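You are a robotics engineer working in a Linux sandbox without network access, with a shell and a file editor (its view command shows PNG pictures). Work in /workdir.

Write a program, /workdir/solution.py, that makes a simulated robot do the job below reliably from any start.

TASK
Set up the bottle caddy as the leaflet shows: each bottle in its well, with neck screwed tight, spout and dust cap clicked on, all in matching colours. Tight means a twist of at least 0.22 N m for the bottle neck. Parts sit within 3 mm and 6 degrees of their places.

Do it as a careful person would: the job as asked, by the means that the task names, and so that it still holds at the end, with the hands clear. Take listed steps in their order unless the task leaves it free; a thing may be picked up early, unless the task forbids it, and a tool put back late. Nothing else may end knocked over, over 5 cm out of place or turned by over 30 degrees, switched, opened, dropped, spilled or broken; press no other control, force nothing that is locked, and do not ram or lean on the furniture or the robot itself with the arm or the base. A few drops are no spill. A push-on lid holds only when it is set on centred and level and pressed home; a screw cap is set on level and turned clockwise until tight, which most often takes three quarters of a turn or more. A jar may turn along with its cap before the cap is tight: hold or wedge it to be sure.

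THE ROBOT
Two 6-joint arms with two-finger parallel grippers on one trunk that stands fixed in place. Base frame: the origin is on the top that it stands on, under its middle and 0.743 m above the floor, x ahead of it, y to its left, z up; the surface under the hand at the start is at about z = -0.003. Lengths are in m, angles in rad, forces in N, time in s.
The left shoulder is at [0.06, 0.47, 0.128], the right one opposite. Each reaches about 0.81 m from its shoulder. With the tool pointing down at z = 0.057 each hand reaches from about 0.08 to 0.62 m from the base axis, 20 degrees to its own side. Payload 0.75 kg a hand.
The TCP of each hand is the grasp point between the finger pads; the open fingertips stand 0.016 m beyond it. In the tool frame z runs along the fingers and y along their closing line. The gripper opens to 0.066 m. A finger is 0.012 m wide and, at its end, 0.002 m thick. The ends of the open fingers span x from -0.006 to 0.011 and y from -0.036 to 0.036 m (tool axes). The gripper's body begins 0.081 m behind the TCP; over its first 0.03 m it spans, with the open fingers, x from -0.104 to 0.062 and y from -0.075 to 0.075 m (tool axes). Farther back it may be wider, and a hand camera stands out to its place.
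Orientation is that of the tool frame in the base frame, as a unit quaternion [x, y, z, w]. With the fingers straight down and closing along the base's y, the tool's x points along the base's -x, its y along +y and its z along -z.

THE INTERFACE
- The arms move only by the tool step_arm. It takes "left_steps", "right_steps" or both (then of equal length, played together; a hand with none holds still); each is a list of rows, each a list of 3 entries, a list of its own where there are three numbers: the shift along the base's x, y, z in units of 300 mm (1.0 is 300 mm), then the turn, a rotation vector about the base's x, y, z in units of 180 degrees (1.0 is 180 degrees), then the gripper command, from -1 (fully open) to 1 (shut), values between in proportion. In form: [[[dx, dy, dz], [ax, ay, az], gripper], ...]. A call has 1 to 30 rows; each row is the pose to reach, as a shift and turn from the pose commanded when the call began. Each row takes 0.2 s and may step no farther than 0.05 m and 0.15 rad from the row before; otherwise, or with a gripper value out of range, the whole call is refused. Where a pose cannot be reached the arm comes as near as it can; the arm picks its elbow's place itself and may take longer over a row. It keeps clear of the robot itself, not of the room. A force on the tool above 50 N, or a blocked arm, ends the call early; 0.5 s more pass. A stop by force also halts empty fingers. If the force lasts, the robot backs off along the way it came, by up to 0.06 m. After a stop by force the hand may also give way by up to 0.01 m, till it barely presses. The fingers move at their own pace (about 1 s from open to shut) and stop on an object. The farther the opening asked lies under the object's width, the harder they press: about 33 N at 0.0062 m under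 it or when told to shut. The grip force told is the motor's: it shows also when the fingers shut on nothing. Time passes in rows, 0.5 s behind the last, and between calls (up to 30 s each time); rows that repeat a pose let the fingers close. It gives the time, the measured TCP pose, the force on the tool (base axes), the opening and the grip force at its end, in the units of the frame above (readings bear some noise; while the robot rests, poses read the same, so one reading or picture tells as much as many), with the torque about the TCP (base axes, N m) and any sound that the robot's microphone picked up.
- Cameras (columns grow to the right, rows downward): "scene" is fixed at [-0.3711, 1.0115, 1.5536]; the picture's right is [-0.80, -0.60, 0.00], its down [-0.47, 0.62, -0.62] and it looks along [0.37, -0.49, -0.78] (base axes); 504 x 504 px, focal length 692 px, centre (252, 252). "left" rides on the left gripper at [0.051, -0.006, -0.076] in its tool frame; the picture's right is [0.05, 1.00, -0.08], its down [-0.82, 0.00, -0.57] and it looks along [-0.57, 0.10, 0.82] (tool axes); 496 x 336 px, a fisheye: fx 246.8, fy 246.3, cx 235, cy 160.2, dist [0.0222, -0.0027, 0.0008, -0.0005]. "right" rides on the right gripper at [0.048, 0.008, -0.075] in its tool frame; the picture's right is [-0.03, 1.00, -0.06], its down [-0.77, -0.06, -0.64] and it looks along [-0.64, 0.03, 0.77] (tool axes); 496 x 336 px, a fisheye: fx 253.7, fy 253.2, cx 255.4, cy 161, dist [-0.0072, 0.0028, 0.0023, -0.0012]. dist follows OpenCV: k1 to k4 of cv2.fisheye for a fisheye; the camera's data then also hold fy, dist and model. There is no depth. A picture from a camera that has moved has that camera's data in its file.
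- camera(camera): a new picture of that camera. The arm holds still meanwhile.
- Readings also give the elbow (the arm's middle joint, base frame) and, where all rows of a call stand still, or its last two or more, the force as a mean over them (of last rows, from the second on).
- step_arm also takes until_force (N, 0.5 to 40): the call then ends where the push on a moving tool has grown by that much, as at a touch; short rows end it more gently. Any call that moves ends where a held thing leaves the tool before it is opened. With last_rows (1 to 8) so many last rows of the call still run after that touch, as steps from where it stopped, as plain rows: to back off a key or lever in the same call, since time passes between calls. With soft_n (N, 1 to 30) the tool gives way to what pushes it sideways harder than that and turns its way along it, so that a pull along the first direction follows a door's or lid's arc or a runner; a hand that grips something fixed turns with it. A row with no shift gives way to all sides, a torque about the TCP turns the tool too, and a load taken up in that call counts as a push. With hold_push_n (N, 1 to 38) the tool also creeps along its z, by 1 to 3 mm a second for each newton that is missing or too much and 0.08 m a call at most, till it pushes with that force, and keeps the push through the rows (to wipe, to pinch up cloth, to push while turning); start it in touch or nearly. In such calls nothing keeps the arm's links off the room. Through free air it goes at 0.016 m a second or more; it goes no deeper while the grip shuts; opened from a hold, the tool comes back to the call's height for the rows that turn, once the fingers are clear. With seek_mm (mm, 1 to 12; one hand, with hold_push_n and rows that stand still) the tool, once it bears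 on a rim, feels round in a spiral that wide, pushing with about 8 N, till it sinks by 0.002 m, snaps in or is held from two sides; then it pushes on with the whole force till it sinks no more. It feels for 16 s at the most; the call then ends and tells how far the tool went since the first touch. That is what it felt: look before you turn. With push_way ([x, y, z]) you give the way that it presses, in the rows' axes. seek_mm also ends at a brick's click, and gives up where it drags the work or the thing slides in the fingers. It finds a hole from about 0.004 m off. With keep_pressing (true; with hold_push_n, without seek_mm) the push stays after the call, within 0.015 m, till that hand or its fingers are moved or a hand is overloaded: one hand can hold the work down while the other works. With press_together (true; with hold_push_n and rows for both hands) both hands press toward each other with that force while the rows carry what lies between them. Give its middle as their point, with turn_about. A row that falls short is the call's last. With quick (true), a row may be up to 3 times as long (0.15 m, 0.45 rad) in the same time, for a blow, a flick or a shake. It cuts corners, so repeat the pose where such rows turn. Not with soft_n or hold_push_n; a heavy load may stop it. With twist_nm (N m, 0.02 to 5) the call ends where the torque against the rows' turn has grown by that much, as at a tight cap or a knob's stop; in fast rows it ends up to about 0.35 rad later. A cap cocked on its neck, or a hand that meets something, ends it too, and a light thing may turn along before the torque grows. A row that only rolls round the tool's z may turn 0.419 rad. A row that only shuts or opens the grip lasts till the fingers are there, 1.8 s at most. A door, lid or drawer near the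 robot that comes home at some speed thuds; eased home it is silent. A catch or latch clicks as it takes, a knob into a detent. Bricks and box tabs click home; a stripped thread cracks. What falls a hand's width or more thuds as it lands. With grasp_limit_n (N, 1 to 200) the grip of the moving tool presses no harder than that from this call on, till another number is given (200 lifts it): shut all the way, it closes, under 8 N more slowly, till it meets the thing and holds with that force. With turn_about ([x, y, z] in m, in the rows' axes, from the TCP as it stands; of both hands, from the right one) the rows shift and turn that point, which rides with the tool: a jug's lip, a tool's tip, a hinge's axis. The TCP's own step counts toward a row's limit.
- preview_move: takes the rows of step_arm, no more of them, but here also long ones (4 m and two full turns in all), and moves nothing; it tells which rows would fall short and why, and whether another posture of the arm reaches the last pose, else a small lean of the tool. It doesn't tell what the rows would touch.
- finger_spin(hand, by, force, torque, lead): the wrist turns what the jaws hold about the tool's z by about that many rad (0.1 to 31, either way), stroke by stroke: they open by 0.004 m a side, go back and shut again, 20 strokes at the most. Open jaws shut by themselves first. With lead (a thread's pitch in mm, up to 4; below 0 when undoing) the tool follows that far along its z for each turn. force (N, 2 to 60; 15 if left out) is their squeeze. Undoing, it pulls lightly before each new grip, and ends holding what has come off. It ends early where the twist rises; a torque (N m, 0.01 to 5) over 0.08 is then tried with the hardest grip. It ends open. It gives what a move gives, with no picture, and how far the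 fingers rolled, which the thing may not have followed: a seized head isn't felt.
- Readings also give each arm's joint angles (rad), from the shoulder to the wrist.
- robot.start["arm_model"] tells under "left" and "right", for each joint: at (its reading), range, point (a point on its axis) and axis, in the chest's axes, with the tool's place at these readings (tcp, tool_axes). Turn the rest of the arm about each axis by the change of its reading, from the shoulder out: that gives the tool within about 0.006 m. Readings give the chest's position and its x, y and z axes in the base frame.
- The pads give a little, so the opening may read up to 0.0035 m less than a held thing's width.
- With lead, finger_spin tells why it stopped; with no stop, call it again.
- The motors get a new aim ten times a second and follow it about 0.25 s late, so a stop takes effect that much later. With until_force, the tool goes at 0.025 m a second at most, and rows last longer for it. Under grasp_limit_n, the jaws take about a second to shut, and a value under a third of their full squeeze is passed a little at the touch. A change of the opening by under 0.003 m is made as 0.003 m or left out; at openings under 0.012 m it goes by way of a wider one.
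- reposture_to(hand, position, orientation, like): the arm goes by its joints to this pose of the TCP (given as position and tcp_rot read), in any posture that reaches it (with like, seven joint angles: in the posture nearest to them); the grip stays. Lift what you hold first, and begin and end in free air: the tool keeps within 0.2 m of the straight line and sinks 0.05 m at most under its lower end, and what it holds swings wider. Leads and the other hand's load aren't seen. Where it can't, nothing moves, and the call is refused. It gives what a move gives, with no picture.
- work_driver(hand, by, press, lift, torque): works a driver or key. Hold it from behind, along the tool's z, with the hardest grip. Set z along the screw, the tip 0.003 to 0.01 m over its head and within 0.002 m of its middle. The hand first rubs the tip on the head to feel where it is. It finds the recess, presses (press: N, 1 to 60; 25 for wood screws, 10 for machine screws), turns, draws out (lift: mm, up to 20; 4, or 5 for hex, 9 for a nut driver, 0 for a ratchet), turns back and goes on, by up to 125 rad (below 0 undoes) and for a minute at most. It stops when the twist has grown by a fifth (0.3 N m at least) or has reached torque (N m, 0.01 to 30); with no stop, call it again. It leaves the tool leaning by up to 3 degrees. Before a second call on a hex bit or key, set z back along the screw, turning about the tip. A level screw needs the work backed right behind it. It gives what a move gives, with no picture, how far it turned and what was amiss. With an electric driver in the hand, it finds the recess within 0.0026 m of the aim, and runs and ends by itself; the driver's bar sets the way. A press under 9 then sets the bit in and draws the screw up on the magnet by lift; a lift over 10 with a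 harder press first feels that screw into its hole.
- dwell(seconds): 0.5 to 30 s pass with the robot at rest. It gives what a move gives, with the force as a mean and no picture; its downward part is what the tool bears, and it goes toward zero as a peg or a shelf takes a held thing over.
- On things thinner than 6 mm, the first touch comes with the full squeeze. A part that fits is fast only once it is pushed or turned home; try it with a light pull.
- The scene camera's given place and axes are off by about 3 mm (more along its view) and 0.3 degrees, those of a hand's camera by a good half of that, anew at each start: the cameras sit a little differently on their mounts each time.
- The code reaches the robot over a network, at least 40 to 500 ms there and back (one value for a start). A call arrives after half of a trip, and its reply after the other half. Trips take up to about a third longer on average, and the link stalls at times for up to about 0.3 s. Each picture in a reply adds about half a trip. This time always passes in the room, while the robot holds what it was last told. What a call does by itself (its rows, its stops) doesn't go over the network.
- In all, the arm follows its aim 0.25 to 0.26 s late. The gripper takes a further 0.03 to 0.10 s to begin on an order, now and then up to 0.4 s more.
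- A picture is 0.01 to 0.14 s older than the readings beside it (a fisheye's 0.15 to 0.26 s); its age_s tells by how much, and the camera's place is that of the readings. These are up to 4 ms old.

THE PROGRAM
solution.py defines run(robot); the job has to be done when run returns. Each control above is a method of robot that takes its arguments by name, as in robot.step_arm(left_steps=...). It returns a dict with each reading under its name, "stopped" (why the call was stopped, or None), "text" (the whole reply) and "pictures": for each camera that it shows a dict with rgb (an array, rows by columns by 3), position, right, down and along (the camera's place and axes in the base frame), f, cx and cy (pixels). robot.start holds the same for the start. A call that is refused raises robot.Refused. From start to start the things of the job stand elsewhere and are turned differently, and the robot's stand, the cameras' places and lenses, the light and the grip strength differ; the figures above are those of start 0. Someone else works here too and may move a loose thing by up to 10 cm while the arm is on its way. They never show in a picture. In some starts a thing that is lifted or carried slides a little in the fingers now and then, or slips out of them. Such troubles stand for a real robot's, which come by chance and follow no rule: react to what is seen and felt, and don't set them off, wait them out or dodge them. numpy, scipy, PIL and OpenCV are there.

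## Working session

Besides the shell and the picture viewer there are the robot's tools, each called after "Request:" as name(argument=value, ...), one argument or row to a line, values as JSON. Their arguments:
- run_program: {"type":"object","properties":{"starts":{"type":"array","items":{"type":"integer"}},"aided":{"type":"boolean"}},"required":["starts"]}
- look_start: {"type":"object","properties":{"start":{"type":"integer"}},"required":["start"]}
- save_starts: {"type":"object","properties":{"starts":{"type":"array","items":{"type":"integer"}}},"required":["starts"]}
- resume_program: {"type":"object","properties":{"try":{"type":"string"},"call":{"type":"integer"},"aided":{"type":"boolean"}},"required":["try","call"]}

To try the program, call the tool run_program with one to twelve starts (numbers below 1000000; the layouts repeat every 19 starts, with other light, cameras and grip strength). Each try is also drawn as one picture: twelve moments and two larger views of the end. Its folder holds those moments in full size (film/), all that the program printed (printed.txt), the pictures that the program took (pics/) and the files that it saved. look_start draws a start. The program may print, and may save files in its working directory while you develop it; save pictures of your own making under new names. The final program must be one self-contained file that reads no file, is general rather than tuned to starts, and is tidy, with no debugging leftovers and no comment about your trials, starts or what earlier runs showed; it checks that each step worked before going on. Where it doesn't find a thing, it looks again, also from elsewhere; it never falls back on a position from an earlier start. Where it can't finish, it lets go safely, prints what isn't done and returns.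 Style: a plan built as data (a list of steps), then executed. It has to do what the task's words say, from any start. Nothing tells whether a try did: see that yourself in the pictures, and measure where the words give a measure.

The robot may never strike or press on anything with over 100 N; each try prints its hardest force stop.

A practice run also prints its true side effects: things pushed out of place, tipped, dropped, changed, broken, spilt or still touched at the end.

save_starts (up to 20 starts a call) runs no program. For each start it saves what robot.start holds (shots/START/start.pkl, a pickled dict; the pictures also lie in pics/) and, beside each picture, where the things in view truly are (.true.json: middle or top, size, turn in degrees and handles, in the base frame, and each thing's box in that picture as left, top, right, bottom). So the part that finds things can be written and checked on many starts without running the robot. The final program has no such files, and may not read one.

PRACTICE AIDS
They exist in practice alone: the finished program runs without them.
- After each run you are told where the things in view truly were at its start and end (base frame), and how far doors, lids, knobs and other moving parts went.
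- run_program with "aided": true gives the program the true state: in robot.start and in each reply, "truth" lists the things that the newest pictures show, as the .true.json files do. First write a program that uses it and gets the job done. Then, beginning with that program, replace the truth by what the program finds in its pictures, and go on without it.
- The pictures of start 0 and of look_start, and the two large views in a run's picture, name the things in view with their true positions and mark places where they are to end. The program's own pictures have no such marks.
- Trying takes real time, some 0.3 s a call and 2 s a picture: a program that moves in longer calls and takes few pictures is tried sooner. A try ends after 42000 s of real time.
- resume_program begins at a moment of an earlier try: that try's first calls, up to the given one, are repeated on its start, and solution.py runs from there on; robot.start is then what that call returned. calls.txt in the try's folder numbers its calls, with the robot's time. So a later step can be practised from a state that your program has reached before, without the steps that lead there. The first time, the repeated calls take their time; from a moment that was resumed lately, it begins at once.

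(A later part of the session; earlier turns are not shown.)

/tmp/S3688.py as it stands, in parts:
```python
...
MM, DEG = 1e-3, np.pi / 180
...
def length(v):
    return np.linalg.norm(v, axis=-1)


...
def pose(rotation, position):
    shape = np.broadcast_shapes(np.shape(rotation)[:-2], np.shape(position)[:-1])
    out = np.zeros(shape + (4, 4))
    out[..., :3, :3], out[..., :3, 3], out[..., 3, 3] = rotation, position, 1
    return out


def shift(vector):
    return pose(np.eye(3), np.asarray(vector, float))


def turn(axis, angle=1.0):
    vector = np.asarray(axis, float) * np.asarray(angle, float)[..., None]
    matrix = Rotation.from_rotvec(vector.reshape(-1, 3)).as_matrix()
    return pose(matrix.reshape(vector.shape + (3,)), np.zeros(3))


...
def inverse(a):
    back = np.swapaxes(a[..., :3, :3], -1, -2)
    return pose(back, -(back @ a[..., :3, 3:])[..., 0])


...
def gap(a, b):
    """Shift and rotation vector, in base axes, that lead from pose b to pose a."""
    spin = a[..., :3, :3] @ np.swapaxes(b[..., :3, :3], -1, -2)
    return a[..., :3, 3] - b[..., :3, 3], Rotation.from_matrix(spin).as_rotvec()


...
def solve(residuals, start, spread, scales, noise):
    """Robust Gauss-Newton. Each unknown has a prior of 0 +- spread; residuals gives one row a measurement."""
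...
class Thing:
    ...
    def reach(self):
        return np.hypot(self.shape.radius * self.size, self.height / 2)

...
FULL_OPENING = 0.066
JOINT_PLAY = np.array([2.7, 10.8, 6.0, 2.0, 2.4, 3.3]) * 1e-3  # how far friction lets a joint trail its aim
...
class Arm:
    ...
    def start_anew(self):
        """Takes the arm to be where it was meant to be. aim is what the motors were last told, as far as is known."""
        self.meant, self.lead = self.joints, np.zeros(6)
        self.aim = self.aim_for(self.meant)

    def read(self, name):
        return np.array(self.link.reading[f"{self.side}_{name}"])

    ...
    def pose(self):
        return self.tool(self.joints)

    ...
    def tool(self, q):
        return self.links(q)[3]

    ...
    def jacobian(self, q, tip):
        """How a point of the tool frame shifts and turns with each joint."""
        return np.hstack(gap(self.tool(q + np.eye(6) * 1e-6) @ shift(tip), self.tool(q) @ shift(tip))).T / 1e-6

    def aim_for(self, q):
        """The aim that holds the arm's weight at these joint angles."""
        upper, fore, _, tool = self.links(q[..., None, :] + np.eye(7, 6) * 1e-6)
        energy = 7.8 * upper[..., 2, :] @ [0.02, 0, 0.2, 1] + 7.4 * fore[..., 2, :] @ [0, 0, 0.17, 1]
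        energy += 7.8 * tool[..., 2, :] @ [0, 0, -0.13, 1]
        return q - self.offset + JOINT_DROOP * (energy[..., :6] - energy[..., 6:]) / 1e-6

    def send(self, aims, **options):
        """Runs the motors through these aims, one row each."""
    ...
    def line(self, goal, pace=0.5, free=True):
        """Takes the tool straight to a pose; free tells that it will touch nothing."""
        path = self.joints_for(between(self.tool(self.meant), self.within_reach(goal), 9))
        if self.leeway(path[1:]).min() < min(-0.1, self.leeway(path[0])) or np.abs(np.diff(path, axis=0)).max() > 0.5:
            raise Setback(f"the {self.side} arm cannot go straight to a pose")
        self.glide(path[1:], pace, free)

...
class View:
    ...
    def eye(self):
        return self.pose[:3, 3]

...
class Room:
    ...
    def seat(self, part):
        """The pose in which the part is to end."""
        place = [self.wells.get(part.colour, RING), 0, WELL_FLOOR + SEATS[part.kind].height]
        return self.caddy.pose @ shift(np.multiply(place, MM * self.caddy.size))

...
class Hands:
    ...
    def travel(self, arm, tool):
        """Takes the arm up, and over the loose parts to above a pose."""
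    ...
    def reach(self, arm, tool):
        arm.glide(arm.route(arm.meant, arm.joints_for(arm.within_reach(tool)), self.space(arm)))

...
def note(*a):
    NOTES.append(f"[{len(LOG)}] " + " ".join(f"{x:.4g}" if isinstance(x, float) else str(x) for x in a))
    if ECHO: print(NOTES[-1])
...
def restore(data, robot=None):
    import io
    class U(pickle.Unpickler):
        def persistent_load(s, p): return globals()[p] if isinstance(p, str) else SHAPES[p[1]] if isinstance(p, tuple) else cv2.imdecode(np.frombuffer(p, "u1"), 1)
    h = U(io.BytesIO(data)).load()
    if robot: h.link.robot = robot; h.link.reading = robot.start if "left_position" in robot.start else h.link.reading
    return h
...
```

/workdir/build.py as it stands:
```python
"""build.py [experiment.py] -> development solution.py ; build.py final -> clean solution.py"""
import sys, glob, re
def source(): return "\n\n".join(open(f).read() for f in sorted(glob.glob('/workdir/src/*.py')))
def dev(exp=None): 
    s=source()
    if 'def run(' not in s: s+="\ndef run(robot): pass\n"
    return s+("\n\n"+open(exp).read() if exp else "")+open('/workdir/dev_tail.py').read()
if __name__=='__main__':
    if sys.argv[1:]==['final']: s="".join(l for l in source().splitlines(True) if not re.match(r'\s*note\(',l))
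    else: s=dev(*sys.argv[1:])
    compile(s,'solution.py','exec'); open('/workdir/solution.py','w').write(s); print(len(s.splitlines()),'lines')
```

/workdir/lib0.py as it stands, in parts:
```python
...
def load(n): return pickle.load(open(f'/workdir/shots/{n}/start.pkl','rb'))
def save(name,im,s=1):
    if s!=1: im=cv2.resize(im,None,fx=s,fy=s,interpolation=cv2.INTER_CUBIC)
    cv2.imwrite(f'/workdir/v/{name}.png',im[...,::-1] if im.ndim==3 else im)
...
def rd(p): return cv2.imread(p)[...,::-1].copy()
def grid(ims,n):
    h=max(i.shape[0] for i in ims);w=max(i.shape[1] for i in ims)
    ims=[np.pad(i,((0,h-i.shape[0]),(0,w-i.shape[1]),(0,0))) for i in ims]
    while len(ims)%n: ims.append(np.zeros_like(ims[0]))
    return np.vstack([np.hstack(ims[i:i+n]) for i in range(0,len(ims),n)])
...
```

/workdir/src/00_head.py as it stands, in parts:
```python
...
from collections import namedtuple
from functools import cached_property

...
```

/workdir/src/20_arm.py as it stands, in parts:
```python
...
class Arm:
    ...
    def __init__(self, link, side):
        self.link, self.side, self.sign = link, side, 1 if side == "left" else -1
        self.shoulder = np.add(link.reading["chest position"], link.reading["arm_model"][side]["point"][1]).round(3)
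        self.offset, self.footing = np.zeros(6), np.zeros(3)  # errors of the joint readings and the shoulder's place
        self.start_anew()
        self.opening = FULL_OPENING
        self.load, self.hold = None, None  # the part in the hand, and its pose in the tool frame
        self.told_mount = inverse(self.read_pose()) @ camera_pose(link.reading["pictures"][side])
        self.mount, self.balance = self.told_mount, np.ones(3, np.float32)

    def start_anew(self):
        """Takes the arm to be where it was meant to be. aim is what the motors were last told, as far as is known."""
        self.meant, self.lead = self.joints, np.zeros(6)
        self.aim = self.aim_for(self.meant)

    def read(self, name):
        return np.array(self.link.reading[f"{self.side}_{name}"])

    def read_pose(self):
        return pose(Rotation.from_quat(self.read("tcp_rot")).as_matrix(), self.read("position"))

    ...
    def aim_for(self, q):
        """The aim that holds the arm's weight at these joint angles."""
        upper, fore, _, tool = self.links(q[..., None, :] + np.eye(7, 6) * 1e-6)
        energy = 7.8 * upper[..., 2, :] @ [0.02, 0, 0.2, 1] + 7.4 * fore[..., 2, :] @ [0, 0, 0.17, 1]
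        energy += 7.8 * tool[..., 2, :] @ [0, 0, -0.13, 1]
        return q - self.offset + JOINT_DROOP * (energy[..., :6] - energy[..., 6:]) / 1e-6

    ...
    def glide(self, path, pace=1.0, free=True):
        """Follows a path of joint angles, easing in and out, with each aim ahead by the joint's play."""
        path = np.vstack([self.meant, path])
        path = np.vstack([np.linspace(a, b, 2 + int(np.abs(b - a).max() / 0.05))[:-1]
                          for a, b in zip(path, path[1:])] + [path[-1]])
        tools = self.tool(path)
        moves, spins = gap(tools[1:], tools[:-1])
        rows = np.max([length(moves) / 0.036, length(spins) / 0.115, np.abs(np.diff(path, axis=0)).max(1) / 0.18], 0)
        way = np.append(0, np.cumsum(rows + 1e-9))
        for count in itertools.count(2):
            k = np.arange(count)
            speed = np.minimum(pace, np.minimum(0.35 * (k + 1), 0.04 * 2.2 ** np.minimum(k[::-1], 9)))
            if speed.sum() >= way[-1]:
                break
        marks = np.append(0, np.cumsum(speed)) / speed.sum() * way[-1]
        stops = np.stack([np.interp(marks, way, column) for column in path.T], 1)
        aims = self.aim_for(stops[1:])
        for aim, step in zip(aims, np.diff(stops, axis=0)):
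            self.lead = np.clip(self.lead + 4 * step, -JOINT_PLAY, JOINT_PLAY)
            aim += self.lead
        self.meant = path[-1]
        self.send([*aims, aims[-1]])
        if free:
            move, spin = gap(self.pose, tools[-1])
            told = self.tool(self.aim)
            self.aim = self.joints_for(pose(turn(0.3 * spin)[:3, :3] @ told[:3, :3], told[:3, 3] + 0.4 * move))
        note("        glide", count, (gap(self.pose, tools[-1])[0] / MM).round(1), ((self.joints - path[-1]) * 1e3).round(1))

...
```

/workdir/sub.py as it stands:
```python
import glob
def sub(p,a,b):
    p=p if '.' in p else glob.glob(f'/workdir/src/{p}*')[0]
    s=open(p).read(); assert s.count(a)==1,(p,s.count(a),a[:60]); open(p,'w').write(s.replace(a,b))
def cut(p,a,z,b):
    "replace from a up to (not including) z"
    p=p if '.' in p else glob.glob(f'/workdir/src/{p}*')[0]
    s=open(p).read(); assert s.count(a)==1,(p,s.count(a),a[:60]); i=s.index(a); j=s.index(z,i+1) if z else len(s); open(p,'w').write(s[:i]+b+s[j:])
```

```bash
cd /workdir && grep -v glide runs/015_start4/notes.txt | cut -c1-220 | head -90
```

```text
[1] clock: 399.1
left_position: [0.2986, 0.1275, 0.2031]
left_tcp_rot: [0.99, 0.138, -0.002, -0.008]
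left_force: [-2.6, 3.2, -2.5]
left_moment: [-0.21, -0.06, 0.0]
left_gripper_width: 0.065
left_grasp_force: 0.1
left_joint angles: [0.963, 0.209, 0.0, 1.384, -0.003, 1.564, -1.901]
left_elbow: [0.129, 0.371, 0.4091]
right_position: [0.3661, -0.396, 0.2834]
right_tcp_rot: [-0.029, 0.999, 0.015, 0.018]
right_force: [6.8, 2.3, 2.3]
right_moment: [0.06, -0.15, -0.03]
right_gripper_width: 0.065
right_grasp_force: 0.0
right_joint angles: [0.222, -0.161, 0.0, 1.566, 0.023, 1.695, 0.166]
right_elbow: [0.0711, -0.4679, 0.4339]
chest position: [-0.0001, -0.0001, 0.1279]
chest axes: [[1.0, 0.0, 0.0], [0.0, 1.0, 0.0], [0.0, 0.0, 1.0]]
[1] synced q6 1.94 lag [ 0.  0. -0. -0. -2.  0.] [-0.3  0.4 -0. ] F [-2.6  3.2 -2.5] M [-0.21 -0.06  0.  ] w 65.0 0.1
[2] air q6 0.00 lag [ 0.  1. -2. -0. -2. -3.] [-0.5  0.8 -0.2] F [ 0.4 -1.1  0.6] M [0.09 0.14 0.01] w 65.0 0.1
[4] air q6 -2.50 lag [ 1.  1. -2. -1. -2.  5.] [-0.4  0.6 -0.2] F [-0.8  1.7 -1.4] M [ 0.01  0.08 -0.01] w 65.0 0.0
[6] air q6 2.50 lag [ 1.  1.  1. -1. -1.  2.] [-0.1  0.1  0.5] F [-1.5  2.5 -1.8] M [-0.16 -0.09  0.04] w 65.0 0.0
[8] air q6 0.00 lag [-0.  1. -2.  0.  3. -1.] [ 0.1 -0.1 -0.1] F [ 4.6 -4.8  2.7] M [0.14 0.16 0.  ] w 65.0 0.0
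[9]     refit green neck 1 0.81 [-0.6 -1.2  2.6] [-0. -0.  0.] #0
[10] down q6 0.01 lag [-1. -1.  4.  2. -5. -1.] [-0.  -0.1  0.7] F [-0.1 -0.1  3. ] M [0.15 0.17 0.03] w 65.0 0.0
[12] open q6 -2.00 lag [-3. -4. -5.  2.  4. -2.] [ 0.4  0.8 -3.2] F [-1.7  2.1  0.9] M [-0.18 -0.09  0.04] w 65.0 0.2
[13] shut q6 -2.00 lag [-3. -5. -4.  2.  4. -2.] [ 0.5  0.7 -3.3] F [ 1.1 -3.9  3.6] M [0.06 0.09 0.03] w 50.2 32.6
[14] roll q6 -1.61 lag [-4. -4. -6. -1.  4.  6.] [ 1.2  1.4 -3.7] F [ 2.6 -3.7  5.4] M [0.24 0.16 0.05] w 50.2 32.9
[15] roll q6 -1.21 lag [-4. -4. -5. -2.  4.  7.] [ 1.4  1.5 -3.8] F [ 1.8 -3.5  2.4] M [0.17 0.09 0.09] w 50.2 32.6
[16] roll q6 -0.81 lag [-3. -4. -5. -3.  5.  8.] [ 1.5  1.3 -3.9] F [ 2.5 -3.6  3.5] M [0.2  0.19 0.08] w 50.2 32.8
[17] roll q6 -0.41 lag [-3. -4. -5. -1.  3.  6.] [ 1.1  1.3 -4. ] F [-1.1  1.3  1.2] M [-0.19 -0.1   0.06] w 50.2 32.7
[18] roll q6 -0.01 lag [-3. -4. -4. -2.  2. 10.] [ 1.   1.5 -4.1] F [ 1.4 -1.   3.1] M [0.13 0.23 0.07] w 50.2 32.4
[19] roll q6 0.39 lag [-3. -4. -3. -4.  2.  9.] [ 1.4  1.5 -4.1] F [-0.9  1.4 -0.4] M [-0.22 -0.12  0.09] w 50.2 32.5
[20] roll q6 0.79 lag [-3. -3. -4. -4.  4.  7.] [ 1.7  1.4 -4.2] F [ 2.8 -3.9  4.6] M [0.18 0.15 0.06] w 50.2 33.2
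[21] roll q6 1.19 lag [-4. -3. -3. -5.  4.  6.] [ 2.1  1.4 -4.3] F [-0.6  1.3 -0.4] M [-0.2  -0.15  0.08] w 50.2 32.5
[22] roll q6 1.59 lag [-4. -3. -3. -5.  4.  8.] [ 2.2  1.5 -4.4] F [-3.6  4.8  0.6] M [-0.28 -0.15  0.06] w 50.2 32.4
[23] roll q6 1.99 lag [-4. -4. -2. -3.  3.  8.] [ 1.9  1.2 -4.9] F [-0.7  0.9  0.1] M [-0.08 -0.01  0.11] w 50.2 32.2
[24] [('e bottle', [302.0, 129.0, 75.0], 89.0, 2), ('tle neck', [304.0, 129.0, 149.0], 81.0, 2)]
[27] open q6 -2.00 lag [-4. -5. -7. -4.  4.  4.] [ 1.4  2.1 -6.6] F [ 0.2 -0.1  1.5] M [ 0.05  0.1  -0.03] w 64.2 0.1
[28] shut q6 -2.00 lag [-4. -5. -7. -4.  4.  3.] [ 1.4  2.1 -6.6] F [ 0.4 -0.1  0.2] M [0.06 0.08 0.03] w 50.2 33.0
[29] roll q6 -1.60 lag [-4. -5. -6. -3.  5.  4.] [ 1.6  1.6 -6.5] F [ 2.  -3.3  1.8] M [0.1  0.13 0.08] w 50.2 32.8
[30] roll q6 -1.20 lag [-4. -4. -6. -3.  5.  5.] [ 1.4  1.5 -6.5] F [-1.   2.4  0. ] M [-0.22 -0.11  0.09] w 50.2 32.7
[31] roll q6 -0.81 lag [-3. -4. -5. -3.  4.  7.] [ 1.   1.4 -6.5] F [-1.5  0.2  0.9] M [-0.13  0.02  0.08] w 50.2 32.9
[32] roll q6 -0.41 lag [-3. -4. -5. -2.  4.  7.] [ 0.9  1.3 -6.5] F [-1.5  1.7  0.3] M [-0.25 -0.11  0.06] w 50.2 32.2
[33] roll q6 -0.01 lag [-3. -6. -4. -4.  6.  8.] [ 1.6  1.  -7.5] F [ 1.2 -1.5  2.2] M [0.18 0.21 0.03] w 50.2 32.6
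[34] roll q6 0.39 lag [-3. -5. -4. -4.  6. 11.] [ 1.5  1.  -7.5] F [-1.5  0.7 -0.5] M [-0.2  -0.09  0.07] w 50.2 33.0
[35] roll q6 0.79 lag [-3. -6. -4. -4.  5. 11.] [ 1.7  1.1 -8. ] F [ 1.9 -4.5  3.5] M [0.2  0.14 0.08] w 50.2 32.8
[36] roll q6 1.19 lag [-3. -5. -4. -3.  6.  6.] [ 1.7  1.1 -8. ] F [ 1.3 -0.4  1.2] M [0.14 0.15 0.05] w 50.2 32.9
[37] roll q6 1.59 lag [-3. -6. -4. -3.  6. 12.] [ 1.5  1.1 -8.5] F [ 2.1 -4.2  3.7] M [0.22 0.14 0.14] w 50.2 32.3
[38] roll q6 1.99 lag [-3. -5. -5. -3.  7.  6.] [ 1.6  0.8 -8.7] F [ 1.9 -3.8  8.3] M [0.25 0.18 0.04] w 50.2 32.8
[39] [('e bottle', [302.0, 128.0, 74.0], 88.0, 1), ('tle neck', [303.0, 128.0, 145.0], -148.0, 1)]
[42] open q6 -2.00 lag [-1. -6. -7. -4.  6. -3.] [ 0.7  1.3 -9.6] F [-0.3 -0.4  0.4] M [-0.01  0.07  0.01] w 64.2 0.1
[43] shut q6 -2.01 lag [-7. -3. -7. -4.  7.  5.] [ 3.   2.5 -8.4] F [-1.6  1.8  1. ] M [-0.21 -0.35 -0.02] w 51.2 32.5
[44] roll q6 -1.61 lag [-6. -3. -6. -5.  6. 13.] [ 2.6  2.3 -8.4] F [-1.6  1.5  0.6] M [-0.27 -0.09  0.12] w 51.2 32.8
[45] roll q6 -1.21 lag [-6. -3. -5. -2.  8.  9.] [ 2.6  1.5 -8.3] F [ 1.4 -2.3  1.1] M [-0.03  0.04  0.13] w 51.2 32.8
[46] roll q6 -0.82 lag [-4. -3. -4. -2.  8. 25.] [ 2.   0.9 -8.3] F [0.1 0.3 0.1] M [-0.08  0.01  0.17] w 51.2 32.6
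[47] roll q6 -0.46 lag [-6. -2. -5.  2.  8. 64.] [ 1.9  0.9 -8.3] F [-0.4 -0.6  1.5] M [ 0.08 -0.11  0.66] w 51.2 32.6
[48] roll q6 -0.10 lag [-4. -3. -3.  3.  3. 98.] [ 1.   0.8 -8.3] F [-2.  -0.2  2.4] M [-0.14 -0.03  0.94] w 50.4 31.1
[49] roll q6 0.28 lag [-13.   2.  -4.  -1. -17. 118.] [ 2.1  7.  -7.1] F [-3.9  5.3 13.1] M [0.35 0.16 1.13] w 49.1 26.7
[50] roll q6 0.64 lag [-30.   5.  -5.  -5. -19. 159.] [ 7.8 12.1 -6.2] F [-4.8  8.9 15.8] M [0.42 0.42 1.52] w 42.9 32.0
[51]    robot: step_arm ['stopped in row 9 (left hand): the held thing left the tool; the commanded pose is now the measured one']
[51] Traceback (most recent call last):
  File "solution.py", line 1463, in run
    try: _run(Recorder(robot))
         ~~~~^^^^^^^^^^^^^^^^^
  File "solution.py", line 1408, in experiment
    ~~~~~~~~~^^^^^^^^^^^^^^^^^^^^^^^^^^^
    self.send([*aims, aims[-1]])
    ~~~~~~~~~^^^^^^^^^^^^^^^^^^^
  File "solution.py", line 478, in send
    raise Setback(f"the {self.side} arm stopped: {reply['stopped']}")
<run_path>.Setback: the left arm stopped: stopped in row 9 (left hand): the held thing left the tool; the commanded pose is now the measured one

[51] real 186.5 cpu 0.3422
```

```bash
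cd /workdir && cat > /tmp/ed.py <<'E'
from sub import *
sub('20','''        self.start_anew()
        self.opening = FULL_OPENING
''','''        self.opening = FULL_OPENING
''')
sub('20','''self.told_mount, np.ones(3, np.float32)
''','''self.told_mount, np.ones(3, np.float32)
        self.start_anew()
''')
cut('20','    def start_anew','    def read(','''    def start_anew(self):
        """Commands the arm to stay where it is, so that the motors' aim is known exactly from here on."""
        self.meant, self.lead, self.trim = self.joints, np.zeros(6), np.zeros(6)
        self.aim = self.aim_for(self.meant)
        told = shift(-self.footing) @ self.tool(self.aim)
        with suppress(Setback):
            self.link("reposture_to", hand=self.side, position=told[:3, 3].tolist(), like=self.read("joint angles").tolist(),
                      orientation=Rotation.from_matrix(told[:3, :3]).as_quat().tolist())

''')
sub('20','return q - self.offset + JOINT','return q - self.offset + self.trim + JOINT')
cut('20','            move, spin = gap(self.pose, tools[-1])','        note("        glide"','''            self.trim += 0.4 * (self.meant - self.joints)
''')
sub('00','from functools','from contextlib import suppress\nfrom functools')
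E
python3 /tmp/ed.py 2>&1 || PYTHONPATH=. python3 /tmp/ed.py
cat > exp/e7.py <<'E'
def experiment(robot):
    h = restore(open('/workdir/runs/013_start4/state_255.pkl', 'rb').read(), robot); arm = h.arms[0]; arm.start_anew(); rng = np.random.default_rng(0); D = []
    def shake():
        base = arm.aim_for(arm.meant); way = -np.sign(arm.lead + 1e-9); arm.lead = np.zeros(6)
        arm.send([base + a * way * JOINT_PLAY for a in np.repeat([1.3, -1.15, 1.0, -0.85, 0.7, -0.55, 0], 2)])
    for T in (shift([0.30, 0.10, 0.22]) @ turn(Z, -0.5) @ turn(Y, np.pi - 0.8), shift([0.30, 0.0, 0.185]) @ turn(Z, -1.1) @ turn(Y, np.pi - 0.05), shift([0.25, 0.20, 0.18]) @ turn(Y, np.pi), shift([0.42, 0.45, 0.04]) @ turn(Y, np.pi + 0.5)):
        h.travel(arm, T); h.reach(arm, T); note("POSE", arm.meant)
        for trial in range(14):
            G = shift(rng.normal(0, 1.5e-3, 3)) @ T; arm.line(shift(Z * 0.015) @ T); arm.line(G, 0.3); E = [gap(G, arm.pose)[0]]
            for k in range(2):
                if trial % 2:
                    arm.trim += k * 0.8 * (arm.meant - arm.joints); shake()
                else:
                    ease = np.array([0.4, 0.2, 0.4, 1, 1, 0]); rates = arm.jacobian(arm.joints, np.zeros(3))[:3] * ease * [[1], [1], [0.45]]
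                    arm.send([arm.aim + 0.8 * ease * (rates.T @ np.linalg.solve(rates @ rates.T + 1e-3 * np.eye(3), E[-1] * [1, 1, .45]))])
                E.append(gap(G, arm.pose)[0]); note(trial, k, (E[-1] / MM).round(1), ((arm.joints - arm.meant) * 1e3).round(1), (arm.trim * 1e3).round(1))
            D.append(E)
    D = np.reshape(D, (4, 7, 2, 3, 3)) / MM
    print(np.sqrt((D[..., :2] ** 2).sum(-1).mean(1)).round(1).tolist(), np.sqrt((D[..., 2] ** 2).mean(1)).round(1).tolist())
E
python3 build.py exp/e7.py
```

```text
1466 lines
```

Request:
resume_program(
  try="013_start4",
  call=246,
)

```text
start 4: the program ran to its end; ended at 844 s after 234 calls; force stops 0; side effects: none; picture: runs/016_start4/film.png
truly, at the start (base frame, m): lime bottle middle [0.549, 0.468, 0.054], turned 155.0 degrees; orange bottle middle [0.447, 0.275, 0.054], turned 54.0 degrees; hibiscus bottle middle [0.589, 0.264, 0.054], turned -151.0 degrees; agave bottle middle [0.419, -0.002, 0.054], turned -9.0 degrees; copper jigger middle [0.182, -0.057, 0.043], turned 99.0 degrees; bottle neck middle [0.527, -0.433, 0.022], turned -64.0 degrees; pour spout middle [0.228, -0.474, 0.009], turned 11.0 degrees; dust cap middle [0.17, 0.253, 0.005], turned 85.0 degrees; bottle neck middle [0.275, -0.58, 0.022], turned -72.0 degrees; pour spout middle [0.31, -0.477, 0.01], turned -15.0 degrees; dust cap middle [0.303, 0.212, 0.005], turned 75.0 degrees; bottle neck middle [0.558, -0.301, 0.022], turned -5.0 degrees; pour spout middle [0.323, -0.296, 0.01], turned 157.0 degrees; dust cap middle [0.538, 0.324, 0.005], turned 110.0 degrees; bottle neck middle [0.078, -0.284, 0.022], turned 168.0 degrees; pour spout middle [0.082, -0.218, 0.01], turned 177.0 degrees
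truly, at the end (base frame, m): lime bottle middle [0.3, 0.127, 0.074], turned 89.0 degrees; orange bottle middle [0.299, 0.043, 0.074], turned -91.0 degrees; hibiscus bottle middle [0.297, -0.041, 0.074], turned 179.0 degrees; agave bottle middle [0.295, -0.126, 0.074], turned -1.0 degrees; copper jigger middle [0.182, -0.057, 0.043], turned 99.0 degrees; bottle neck middle [0.3, 0.127, 0.151], turned -51.0 degrees; pour spout middle [0.228, -0.474, 0.009], turned 11.0 degrees; dust cap middle [0.17, 0.253, 0.005], turned 85.0 degrees; bottle neck middle [0.275, -0.58, 0.022], turned -72.0 degrees; pour spout middle [0.31, -0.477, 0.01], turned -15.0 degrees; dust cap middle [0.303, 0.212, 0.005], turned 75.0 degrees; bottle neck middle [0.558, -0.301, 0.022], turned -5.0 degrees; pour spout middle [0.323, -0.296, 0.01], turned 157.0 degrees; dust cap middle [0.538, 0.324, 0.005], turned 110.0 degrees; bottle neck middle [0.078, -0.284, 0.022], turned 168.0 degrees; pour spout middle [0.082, -0.218, 0.01], turned 177.0 degrees
[[[1.0, 0.6, 0.6], [0.9, 1.5, 1.0]], [[0.6, 0.6, 0.7], [1.0, 1.1, 1.2]], [[0.8, 0.6, 0.7], [0.8, 1.0, 1.2]], [[0.6, 0.6, 0.8], [1.0, 0.8, 1.5]]] [[[0.8, 1.8, 2.1], [0.5, 0.7, 1.0]], [[3.3, 2.2, 1.2], [2.6, 2.8, 3.5]], [[0.7, 0.8, 0.8], [1.2, 1.0, 0.7]], [[1.1, 0.8, 0.8], [1.6, 1.2, 1.3]]]
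```

```bash
cd /workdir && awk '/took green spout/,0' runs/013_start4/notes.txt | grep -v glide | cut -c1-160 | head -40; cat > exp/e8.py <<'E'
def tr(h, arm):
    r = h.link("camera", camera=arm.side); p = arm.pose[:3, 3]
    return [(t["name"][-8:], (np.array(t["centre"]) * 1e3).round(1).tolist(), t["yaw"], t["tilt"]) for t in r.get("truth", []) if length(np.array(t["centre"])[:2] - p[:2]) < 0.03 or "caddy" in t["name"]]
def experiment(robot):
    h = restore(open('/workdir/runs/013_start4/state_443.pkl', 'rb').read(), robot); arm = h.busy; arm.start_anew()
    G = h.seat @ inverse(arm.hold); note(arm.hold, tr(h, arm))
    def show(tag): note(tag, ((arm.meant - arm.joints) * 1e3).round(), (((arm.pose @ arm.hold)[:3, 3] - h.seat[:3, 3]) / MM).round(1), "F", arm.read("force"), "M", arm.read("moment"), "w %.1f" % (arm.width / MM), arm.read("grasp_force"))
    for z in range(12, -20, -2):
        arm.line(shift(Z * z * MM) @ G, 0.15, free=False); show(z)
        if z < 4: note(tr(h, arm))
        if arm.read("force")[2] > 35: break
    note(h.link.reading.keys())
E
python3 build.py exp/e8.py
```

```text
[425]     took green spout 24.7 25.54 33.3
[427]     refit green spout 1 0.48 [0.2 0.1 6.5] [0.1 7.3 0.2] #111
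[427]     choice green spout [2.8]
[431]     refit green spout 1 0.34 [ 0.2 -0.1  0. ] [ 0.  -0.2  0.1] #112
[431]     refit green bottle 1 0.83 [-1.7 -1.3 -0.1] [ 0.1  0.  -0.2] #113
[436]         settle 3 [ 1.4 -1.9 -2.4]
[437]     refit green spout 1 0.3 [-0.2 -0.1  0.4] [ 0.  -0.6  0.1] #114
[437]     refit green bottle 2 0.85 [-1.6 -1.3 -0.7] [0.1 0.  0.4] #115
[442]         settle 3 [ 1.4 -1.4  0.4]
[443]     refit green bottle 1 0.87 [-1.7 -1.1  2.3] [0.  0.  0.2] #116
[443] False
[443] checkpoint 443
[444]       lower 15 [ 0.5 -0.8 17. ] [ 1.3 13.5  0.8]
[445]       lower 10 [ 0.  -1.5 12.2] [ 0.5 10.2  0.1]
[446]       lower 5 [-0.5 -1.   5.8] [-0.1 -5.9 -2.7]
[447]       lower 0 [-0.5 -0.9  4.7] [-0.9  6.8  2.5]
[447]     in 4.696
[451]     refit green spout 1 0.49 [-0.5 -0.4  2.1] [-0.3  0.1  0.1] #117
[451] checkpoint 451
[451] real 1002 cpu 35.29
1459 lines
```

Request:
resume_program(
  try="013_start4",
  call=442,
  aided=true,
)

```text
start 4: the program ran to its end; ended at 955 s after 29 calls; force stops 0; side effects: pb lime spout is still touched; picture: runs/017_start4/film.png
truly, at the start (base frame, m): lime bottle middle [0.549, 0.468, 0.054], turned 155.0 degrees; orange bottle middle [0.447, 0.275, 0.054], turned 54.0 degrees; hibiscus bottle middle [0.589, 0.264, 0.054], turned -151.0 degrees; agave bottle middle [0.419, -0.002, 0.054], turned -9.0 degrees; copper jigger middle [0.182, -0.057, 0.043], turned 99.0 degrees; bottle neck middle [0.527, -0.433, 0.022], turned -64.0 degrees; pour spout middle [0.228, -0.474, 0.009], turned 11.0 degrees; dust cap middle [0.17, 0.253, 0.005], turned 85.0 degrees; bottle neck middle [0.275, -0.58, 0.022], turned -72.0 degrees; pour spout middle [0.31, -0.477, 0.01], turned -15.0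 degrees; dust cap middle [0.303, 0.212, 0.005], turned 75.0 degrees; bottle neck middle [0.558, -0.301, 0.022], turned -5.0 degrees; pour spout middle [0.323, -0.296, 0.01], turned 157.0 degrees; dust cap middle [0.538, 0.324, 0.005], turned 110.0 degrees; bottle neck middle [0.078, -0.284, 0.022], turned 168.0 degrees; pour spout middle [0.082, -0.218, 0.01], turned 177.0 degrees
truly, at the end (base frame, m): lime bottle middle [0.302, 0.129, 0.074], turned 89.0 degrees; orange bottle middle [0.299, 0.043, 0.074], turned -93.0 degrees; hibiscus bottle middle [0.298, -0.041, 0.074], turned 178.0 degrees; agave bottle middle [0.295, -0.126, 0.074], turned -2.0 degrees; copper jigger middle [0.182, -0.057, 0.043], turned 99.0 degrees; bottle neck middle [0.302, 0.129, 0.144], turned 154.0 degrees; pour spout middle [0.303, 0.129, 0.187], turned -172.0 degrees; dust cap middle [0.17, 0.253, 0.005], turned 85.0 degrees; bottle neck middle [0.299, 0.043, 0.149], turned 19.0 degrees; pour spout middle [0.31, -0.477, 0.01], turned -15.0 degrees; dust cap middle [0.303, 0.212, 0.005], turned 75.0 degrees; bottle neck middle [0.298, -0.041, 0.146], turned -63.0 degrees; pour spout middle [0.323, -0.296, 0.01], turned 157.0 degrees; dust cap middle [0.538, 0.324, 0.005], turned 110.0 degrees; bottle neck middle [0.295, -0.126, 0.147], turned 61.0 degrees; pour spout middle [0.082, -0.218, 0.01], turned 177.0 degrees
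```

```bash
cd /workdir && grep -v glide runs/017_start4/notes.txt | cut -c1-420 | head -60
```

```text
[2] [[ 0.4837  0.0058  0.8752 -0.0128]
 [-0.0001 -1.      0.0067 -0.0003]
 [ 0.8752 -0.0033 -0.4837  0.0251]
 [ 0.      0.      0.      1.    ]] [('e bottle', [301.0, 127.0, 74.0], 89.0, 0), ('tle neck', [301.0, 127.0, 144.0], 154.0, 0), ('ur spout', [302.0, 130.0, 200.0], -171.0, 6)]
[3] 12 [  1.   1. -11.   1.   9.  -1.] [0.  0.4 9.2] F [0.7 9.4 1.8] M [-0.11  0.1  -0.18] w 24.7 33.2
[4] 10 [ 0.  0. -9.  1.  7. -2.] [-0.1  0.4  7.3] F [1.4 8.2 1.3] M [-0.11  0.11 -0.21] w 24.7 33.0
[5] 8 [ 1.  1. -9.  4.  7. -1.] [0.4 0.1 6.2] F [-0.4  2.7  1.5] M [0.03 0.13 0.06] w 24.7 32.9
[6] 6 [ 1.  3. -6.  4.  5. -2.] [0.6 0.1 6.5] F [ 0.2 -9.6 -0.9] M [ 0.13 -0.01  0.15] w 24.7 33.3
[7] 4 [0. 3. 0. 3. 2. 0.] [0.6 0.2 6.5] F [-0.2  0.6  2.3] M [-0.06  0.01 -0.05] w 24.7 33.1
[8] 2 [ 1.  4. -1.  1.  0. -1.] [ 0.4 -0.2  4.5] F [-0.1  1.4  2.3] M [-0.11  0.11 -0.16] w 24.7 33.1
[9] [('e bottle', [302.0, 127.0, 74.0], 89.0, 0), ('tle neck', [302.0, 127.0, 145.0], 154.0, 0), ('ur spout', [303.0, 127.0, 188.0], -172.0, 2)]
[10] 0 [-1.  4. -2.  6.  1.  0.] [ 0.2 -0.1  3.1] F [0.3 4.  4. ] M [-0.1   0.06 -0.2 ] w 24.7 33.1
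[11] [('e bottle', [302.0, 127.0, 74.0], 89.0, 0), ('tle neck', [302.0, 127.0, 145.0], 154.0, 0), ('ur spout', [303.0, 127.0, 187.0], -172.0, 2)]
[12] -2 [-3.  5. -4. 17. -0. -2.] [0.3 0.  2.9] F [-0.8  0.   4. ] M [-0.09 -0.06 -0.2 ] w 24.7 33.3
[13] [('e bottle', [302.0, 127.0, 74.0], 89.0, 0), ('tle neck', [302.0, 128.0, 144.0], 154.0, 0), ('ur spout', [302.0, 128.0, 187.0], -172.0, 2)]
[14] -4 [-3.  4.  1. 20.  0. -1.] [0.6 0.9 2.7] F [-1.   7.6  7.5] M [-0.16 -0.13 -0.23] w 24.7 32.9
[15] [('e bottle', [302.0, 128.0, 74.0], 89.0, 0), ('tle neck', [302.0, 128.0, 144.0], 154.0, 0), ('ur spout', [303.0, 128.0, 187.0], -172.0, 1)]
[16] -6 [-4.  6.  1. 26.  1.  1.] [0.4 1.2 2.6] F [0.4 9.7 8.5] M [-0.16 -0.11 -0.19] w 24.7 33.1
[17] [('e bottle', [302.0, 128.0, 74.0], 89.0, 0), ('tle neck', [302.0, 128.0, 144.0], 154.0, 0), ('ur spout', [303.0, 128.0, 187.0], -172.0, 1)]
[18] -8 [-4.  7.  5. 24. -0.  6.] [0.3 1.6 2.6] F [0.2 3.9 7.3] M [-0.17 -0.11 -0.24] w 24.7 33.4
[19] [('e bottle', [302.0, 128.0, 74.0], 89.0, 0), ('tle neck', [302.0, 128.0, 144.0], 154.0, 0), ('ur spout', [303.0, 129.0, 187.0], -172.0, 1)]
[20] -10 [-4.  8.  6. 29. -1.  4.] [0.7 1.6 2.3] F [-0.6  7.8 10.1] M [-0.18 -0.11 -0.23] w 24.7 33.0
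[21] [('e bottle', [302.0, 128.0, 74.0], 89.0, 0), ('tle neck', [302.0, 129.0, 144.0], 154.0, 0), ('ur spout', [303.0, 129.0, 187.0], -172.0, 1)]
[22] -12 [-4. 11.  6. 30. -0.  5.] [0.9 1.8 2.4] F [-0.6  7.9 11.2] M [-0.19 -0.09 -0.23] w 24.7 33.2
[23] [('e bottle', [302.0, 129.0, 74.0], 89.0, 0), ('tle neck', [302.0, 129.0, 144.0], 154.0, 0), ('ur spout', [303.0, 129.0, 187.0], -172.0, 1)]
[24] -14 [-5. 12.  8. 31. -1.  7.] [0.9 2.1 1.8] F [-1.2  7.2 11.9] M [-0.2  -0.09 -0.24] w 24.7 32.5
[25] [('e bottle', [302.0, 129.0, 74.0], 89.0, 0), ('tle neck', [302.0, 129.0, 144.0], 154.0, 0), ('ur spout', [303.0, 129.0, 187.0], -172.0, 1)]
[26] -16 [-5. 13. 11. 32. -2.  8.] [1.1 2.1 1.8] F [-0.6  6.1 13.2] M [-0.17 -0.09 -0.27] w 24.7 33.0
[27] [('e bottle', [302.0, 129.0, 74.0], 89.0, 0), ('tle neck', [302.0, 129.0, 144.0], 154.0, 0), ('ur spout', [303.0, 129.0, 187.0], -172.0, 1)]
[28] -18 [-5. 19.  7. 34. -0.  6.] [1.  2.1 2. ] F [-1.6  3.3 13.3] M [-0.2  -0.13 -0.27] w 24.7 33.4
[29] [('e bottle', [302.0, 129.0, 74.0], 89.0, 0), ('tle neck', [302.0, 129.0, 144.0], 154.0, 0), ('ur spout', [303.0, 129.0, 187.0], -172.0, 1)]
[29] dict_keys(['stopped', 'text', 'clock', 'left_position', 'left_tcp_rot', 'left_force', 'left_moment', 'left_gripper_width', 'left_grasp_force', 'left_joint angles', 'left_elbow', 'right_position', 'right_tcp_rot', 'right_force', 'right_moment', 'right_gripper_width', 'right_grasp_force', 'right_joint angles', 'right_elbow', "right joints allow a turn about the tool's z of", 'chest position', 'chest axes', 'truth'
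[29] real 51.69 cpu 0.1818
```

```bash
cd /workdir && cat > exp/e8.py <<'E'
def tr(h, arm):
    r = h.link("camera", camera=arm.side); p = arm.pose[:3, 3]
    return [(t["name"][-8:], (np.array(t["centre"]) * 1e3).round().tolist(), t["foot_top_z"], t["tilt"]) for t in r.get("truth", []) if length(np.array(t["centre"])[:2] - p[:2]) < 0.03 or "caddy" in t["name"]]
def experiment(robot):
    h = restore(open('/workdir/runs/013_start4/state_443.pkl', 'rb').read(), robot); arm = h.busy; arm.start_anew()
    G = h.seat @ inverse(arm.hold)
    def show(tag): note(tag, h.link.reading["clock"], ((arm.meant - arm.joints) * 1e3).round(), (((arm.pose @ arm.hold)[:3, 3] - h.seat[:3, 3]) / MM).round(1), "F", arm.read("force"), "M", arm.read("moment"), "w %.1f" % (arm.width / MM), arm.read("grasp_force"))
    for z in (10, 6, 2, 0):
        arm.line(shift(Z * z * MM) @ G, 0.15, free=False); show(z)
    for f in (8, 14, 20, 26, 32):
        r = h.link("step_arm", right_steps=[[[0, 0, 0], [0, 0, 0], 1]] * 15, hold_push_n=f, push_way=[0, 0, -1]); show(f); note(tr(h, arm))
E
python3 build.py exp/e8.py
```

```text
1458 lines
```

Request:
resume_program(
  try="013_start4",
  call=442,
  aided=true,
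)

```text
start 4: the program ran to its end; ended at 957 s after 15 calls; force stops 0; side effects: pb lime neck is still touched; picture: runs/018_start4/film.png
truly, at the start (base frame, m): lime bottle middle [0.549, 0.468, 0.054], turned 155.0 degrees; orange bottle middle [0.447, 0.275, 0.054], turned 54.0 degrees; hibiscus bottle middle [0.589, 0.264, 0.054], turned -151.0 degrees; agave bottle middle [0.419, -0.002, 0.054], turned -9.0 degrees; copper jigger middle [0.182, -0.057, 0.043], turned 99.0 degrees; bottle neck middle [0.527, -0.433, 0.022], turned -64.0 degrees; pour spout middle [0.228, -0.474, 0.009], turned 11.0 degrees; dust cap middle [0.17, 0.253, 0.005], turned 85.0 degrees; bottle neck middle [0.275, -0.58, 0.022], turned -72.0 degrees; pour spout middle [0.31, -0.477, 0.01], turned -15.0 degrees; dust cap middle [0.303, 0.212, 0.005], turned 75.0 degrees; bottle neck middle [0.558, -0.301, 0.022], turned -5.0 degrees; pour spout middle [0.323, -0.296, 0.01], turned 157.0 degrees; dust cap middle [0.538, 0.324, 0.005], turned 110.0 degrees; bottle neck middle [0.078, -0.284, 0.022], turned 168.0 degrees; pour spout middle [0.082, -0.218, 0.01], turned 177.0 degrees
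truly, at the end (base frame, m): lime bottle middle [0.302, 0.13, 0.074], turned 89.0 degrees; orange bottle middle [0.299, 0.043, 0.074], turned -93.0 degrees; hibiscus bottle middle [0.298, -0.041, 0.074], turned 178.0 degrees; agave bottle middle [0.295, -0.126, 0.074], turned -2.0 degrees; copper jigger middle [0.182, -0.057, 0.043], turned 99.0 degrees; bottle neck middle [0.303, 0.131, 0.145], turned 153.0 degrees; pour spout middle [0.303, 0.132, 0.187], turned -174.0 degrees; dust cap middle [0.17, 0.253, 0.005], turned 85.0 degrees; bottle neck middle [0.299, 0.043, 0.149], turned 19.0 degrees; pour spout middle [0.31, -0.477, 0.01], turned -15.0 degrees; dust cap middle [0.303, 0.212, 0.005], turned 75.0 degrees; bottle neck middle [0.298, -0.041, 0.146], turned -63.0 degrees; pour spout middle [0.323, -0.296, 0.01], turned 157.0 degrees; dust cap middle [0.538, 0.324, 0.005], turned 110.0 degrees; bottle neck middle [0.295, -0.126, 0.147], turned 61.0 degrees; pour spout middle [0.082, -0.218, 0.01], turned 177.0 degrees
```

```bash
cd /workdir && grep -v glide runs/018_start4/notes.txt | cut -c1-300 | head -60; ./py -c "
from lib0 import *
import glob
F=sorted(glob.glob('runs/018_start4/pics/*right.png')); print(F); save('a',grid([rd(F[-5]),rd(F[-1])],2))"
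```

```text
[2] 10 934.3 [ 0.  1. -1.  2.  3.  1.] [ 0.4  0.3 10.3] F [0.7 4.2 1.9] M [-0.05  0.11 -0.05] w 24.7 33.0
[3] 6 935.6 [ 1.  3. -7.  4.  5. -5.] [ 0.6 -0.1  5.9] F [-0.1  3.   2.7] M [-0.08  0.14 -0.2 ] w 24.7 33.1
[4] 2 936.8 [-1.  2. -5. 10.  2. -4.] [0.5 0.  3.3] F [  0.  -12.3  -0.9] M [ 0.08 -0.11  0.19] w 24.7 33.2
[5] 0 938 [-1.  4. -2.  8.  1. -0.] [0.3 0.1 3.2] F [-0.5 -4.8  1.5] M [ 0.04 -0.04  0.04] w 24.7 33.2
[6] 8 941.7 [ -4.   3. -19.  39.  12. -26.] [1.  1.4 2.3] F [-1.   2.5  9.7] M [-0.1  -0.18 -0.16] w 24.7 33.2
[7] [('e bottle', [302.0, 128.0, 74.0], [0.016, 0.132], 0), ('tle neck', [302.0, 128.0, 144.0], [0.119, 0.169], 0), ('ur spout', [303.0, 129.0, 187.0], [0.157, 0.216], 1)]
[8] 14 945.5 [ -6.   9. -40.  57.  28. -58.] [0.8 2.7 1.8] F [-1.6  1.8 15.6] M [-0.17 -0.11 -0.24] w 24.7 33.0
[9] [('e bottle', [302.0, 129.0, 74.0], [0.016, 0.132], 0), ('tle neck', [302.0, 129.0, 144.0], [0.119, 0.169], 0), ('ur spout', [303.0, 129.0, 187.0], [0.157, 0.216], 1)]
[10] 20 949.3 [  -6.   15.  -68.   88.   49. -103.] [2.1 4.1 1.3] F [-1.4  0.  21.1] M [-0.16 -0.2  -0.3 ] w 24.7 32.9
[11] [('e bottle', [302.0, 129.0, 74.0], [0.016, 0.132], 1), ('tle neck', [302.0, 130.0, 144.0], [0.119, 0.17], 1), ('ur spout', [303.0, 130.0, 187.0], [0.157, 0.216], 1)]
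[12] 26 953.1 [  -8.   14.  -95.  119.   67. -151.] [ 2.7  5.7 -3.2] F [-2.1 -2.2 27.7] M [-0.13 -0.28 -0.34] w 24.4 33.0
[13] [('e bottle', [302.0, 129.0, 74.0], [0.016, 0.132], 1), ('tle neck', [302.0, 131.0, 145.0], [0.119, 0.17], 1), ('ur spout', [303.0, 131.0, 186.0], [0.157, 0.216], 2)]
[14] 32 956.9 [  -7.    4. -128.  161.   89. -187.] [  5.2   6.7 -14.1] F [-4.4 -8.3 33.6] M [-0.49 -0.31 -0.43] w 24.2 33.3
[15] [('e bottle', [302.0, 130.0, 74.0], [0.016, 0.133], 2), ('tle neck', [303.0, 131.0, 145.0], [0.119, 0.17], 2), ('ur spout', [303.0, 132.0, 187.0], [0.157, 0.217], 2)]
[15] real 58.81 cpu 0.1096
['runs/018_start4/pics/499_right.png', 'runs/018_start4/pics/501_right.png', 'runs/018_start4/pics/503_right.png', 'runs/018_start4/pics/505_right.png', 'runs/018_start4/pics/507_right.png']
```

View /workdir/v/a.png

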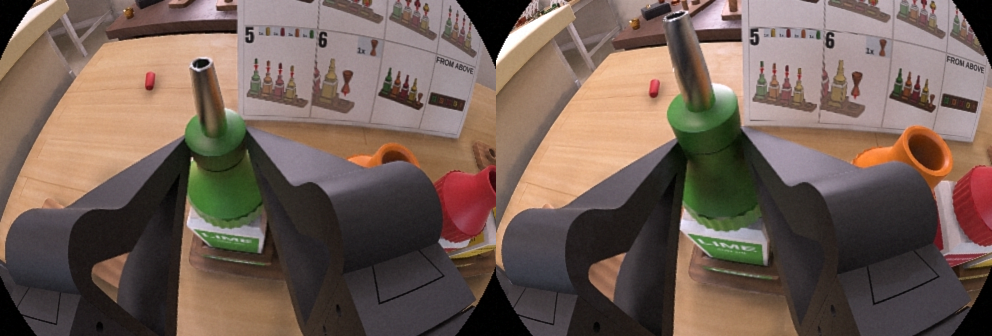

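```bash
cd /workdir && ./py -c "
import pickle,glob
K=set()
for f in glob.glob('runs/01[3-8]*/log.pkl'):
    for n,k,o,t in pickle.load(open(f,'rb'))[1]:
        if not isinstance(o,str):
            K|=set(o)
            if any(w in o['text'] for w in ('click','sound','heard','thud')): print(f,o['text'][-200:])
print(K)"; python3 - <<'E'
s=open('exp/e8.py').read()
s=s[:s.index("    for f in (8")]+'''    for f in (0, 5, 9, 14, 20):
        if f:
            arm.line(shift(Z * 2 * MM) @ G, 0.15, free=False)
            r = h.link("step_arm", right_steps=[[[0, 0, 0], [0, 0, 0], 1]] * 20, hold_push_n=f, push_way=[0, 0, -1]); show(f); note(tr(h, arm)); arm.start_anew(); show("synced")
        arm.line(shift(Z * 10 * MM) @ G, 0.15, free=False); show("pulled"); note(tr(h, arm))
'''
open('exp/e8.py','w').write(s)
E
python3 build.py exp/e8.py
```

```text
{'right_force', 'truth', "left joints allow a turn about the tool's z of", 'left_moment', 'right_tcp_rot', 'chest axes', 'right_joint angles', 'left_grasp_force', 'left_mean force', 'left_gripper_width', 'taken', 'right_mean force', 'chest position', 'stopped', 'strokes', 'clock', "right joints allow a turn about the tool's z of", 'stops so far', 'stopped in row 8 (left hand)', 'text', 'right_gripper_width', 'stopped in row 1 (right hand)', 'right hand out of reach, approached as far as the arm can', 'left_joint angles', 'left_force', 'right_grasp_force', 'right_position', 'fingers rolled', 'left_elbow', 'left_position', 'right_moment', 'left_tcp_rot', 'pictures', 'right_elbow', 'stopped in row 9 (left hand)'}
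1461 lines
```

Request:
resume_program(
  try="013_start4",
  call=442,
  aided=true,
)

```text
start 4: the program ran to its end; ended at 976 s after 31 calls; force stops 0; side effects: pb lime spout is still touched; picture: runs/019_start4/film.png
truly, at the start (base frame, m): lime bottle middle [0.549, 0.468, 0.054], turned 155.0 degrees; orange bottle middle [0.447, 0.275, 0.054], turned 54.0 degrees; hibiscus bottle middle [0.589, 0.264, 0.054], turned -151.0 degrees; agave bottle middle [0.419, -0.002, 0.054], turned -9.0 degrees; copper jigger middle [0.182, -0.057, 0.043], turned 99.0 degrees; bottle neck middle [0.527, -0.433, 0.022], turned -64.0 degrees; pour spout middle [0.228, -0.474, 0.009], turned 11.0 degrees; dust cap middle [0.17, 0.253, 0.005], turned 85.0 degrees; bottle neck middle [0.275, -0.58, 0.022], turned -72.0 degrees; pour spout middle [0.31, -0.477, 0.01], turned -15.0 degrees; dust cap middle [0.303, 0.212, 0.005], turned 75.0 degrees; bottle neck middle [0.558, -0.301, 0.022], turned -5.0 degrees; pour spout middle [0.323, -0.296, 0.01], turned 157.0 degrees; dust cap middle [0.538, 0.324, 0.005], turned 110.0 degrees; bottle neck middle [0.078, -0.284, 0.022], turned 168.0 degrees; pour spout middle [0.082, -0.218, 0.01], turned 177.0 degrees
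truly, at the end (base frame, m): lime bottle middle [0.302, 0.128, 0.074], turned 89.0 degrees; orange bottle middle [0.299, 0.043, 0.074], turned -93.0 degrees; hibiscus bottle middle [0.298, -0.041, 0.074], turned 178.0 degrees; agave bottle middle [0.295, -0.126, 0.074], turned -2.0 degrees; copper jigger middle [0.182, -0.057, 0.043], turned 99.0 degrees; bottle neck middle [0.302, 0.128, 0.144], turned 154.0 degrees; pour spout middle [0.303, 0.128, 0.198], turned -173.0 degrees; dust cap middle [0.17, 0.253, 0.005], turned 85.0 degrees; bottle neck middle [0.299, 0.043, 0.149], turned 19.0 degrees; pour spout middle [0.31, -0.477, 0.01], turned -15.0 degrees; dust cap middle [0.303, 0.212, 0.005], turned 75.0 degrees; bottle neck middle [0.298, -0.041, 0.146], turned -63.0 degrees; dust cap middle [0.538, 0.324, 0.005], turned 110.0 degrees; bottle neck middle [0.295, -0.126, 0.147], turned 61.0 degrees; pour spout middle [0.082, -0.218, 0.01], turned 177.0 degrees; dust cap middle [0.195, 0.469, 0.005], turned -162.0 degrees
```

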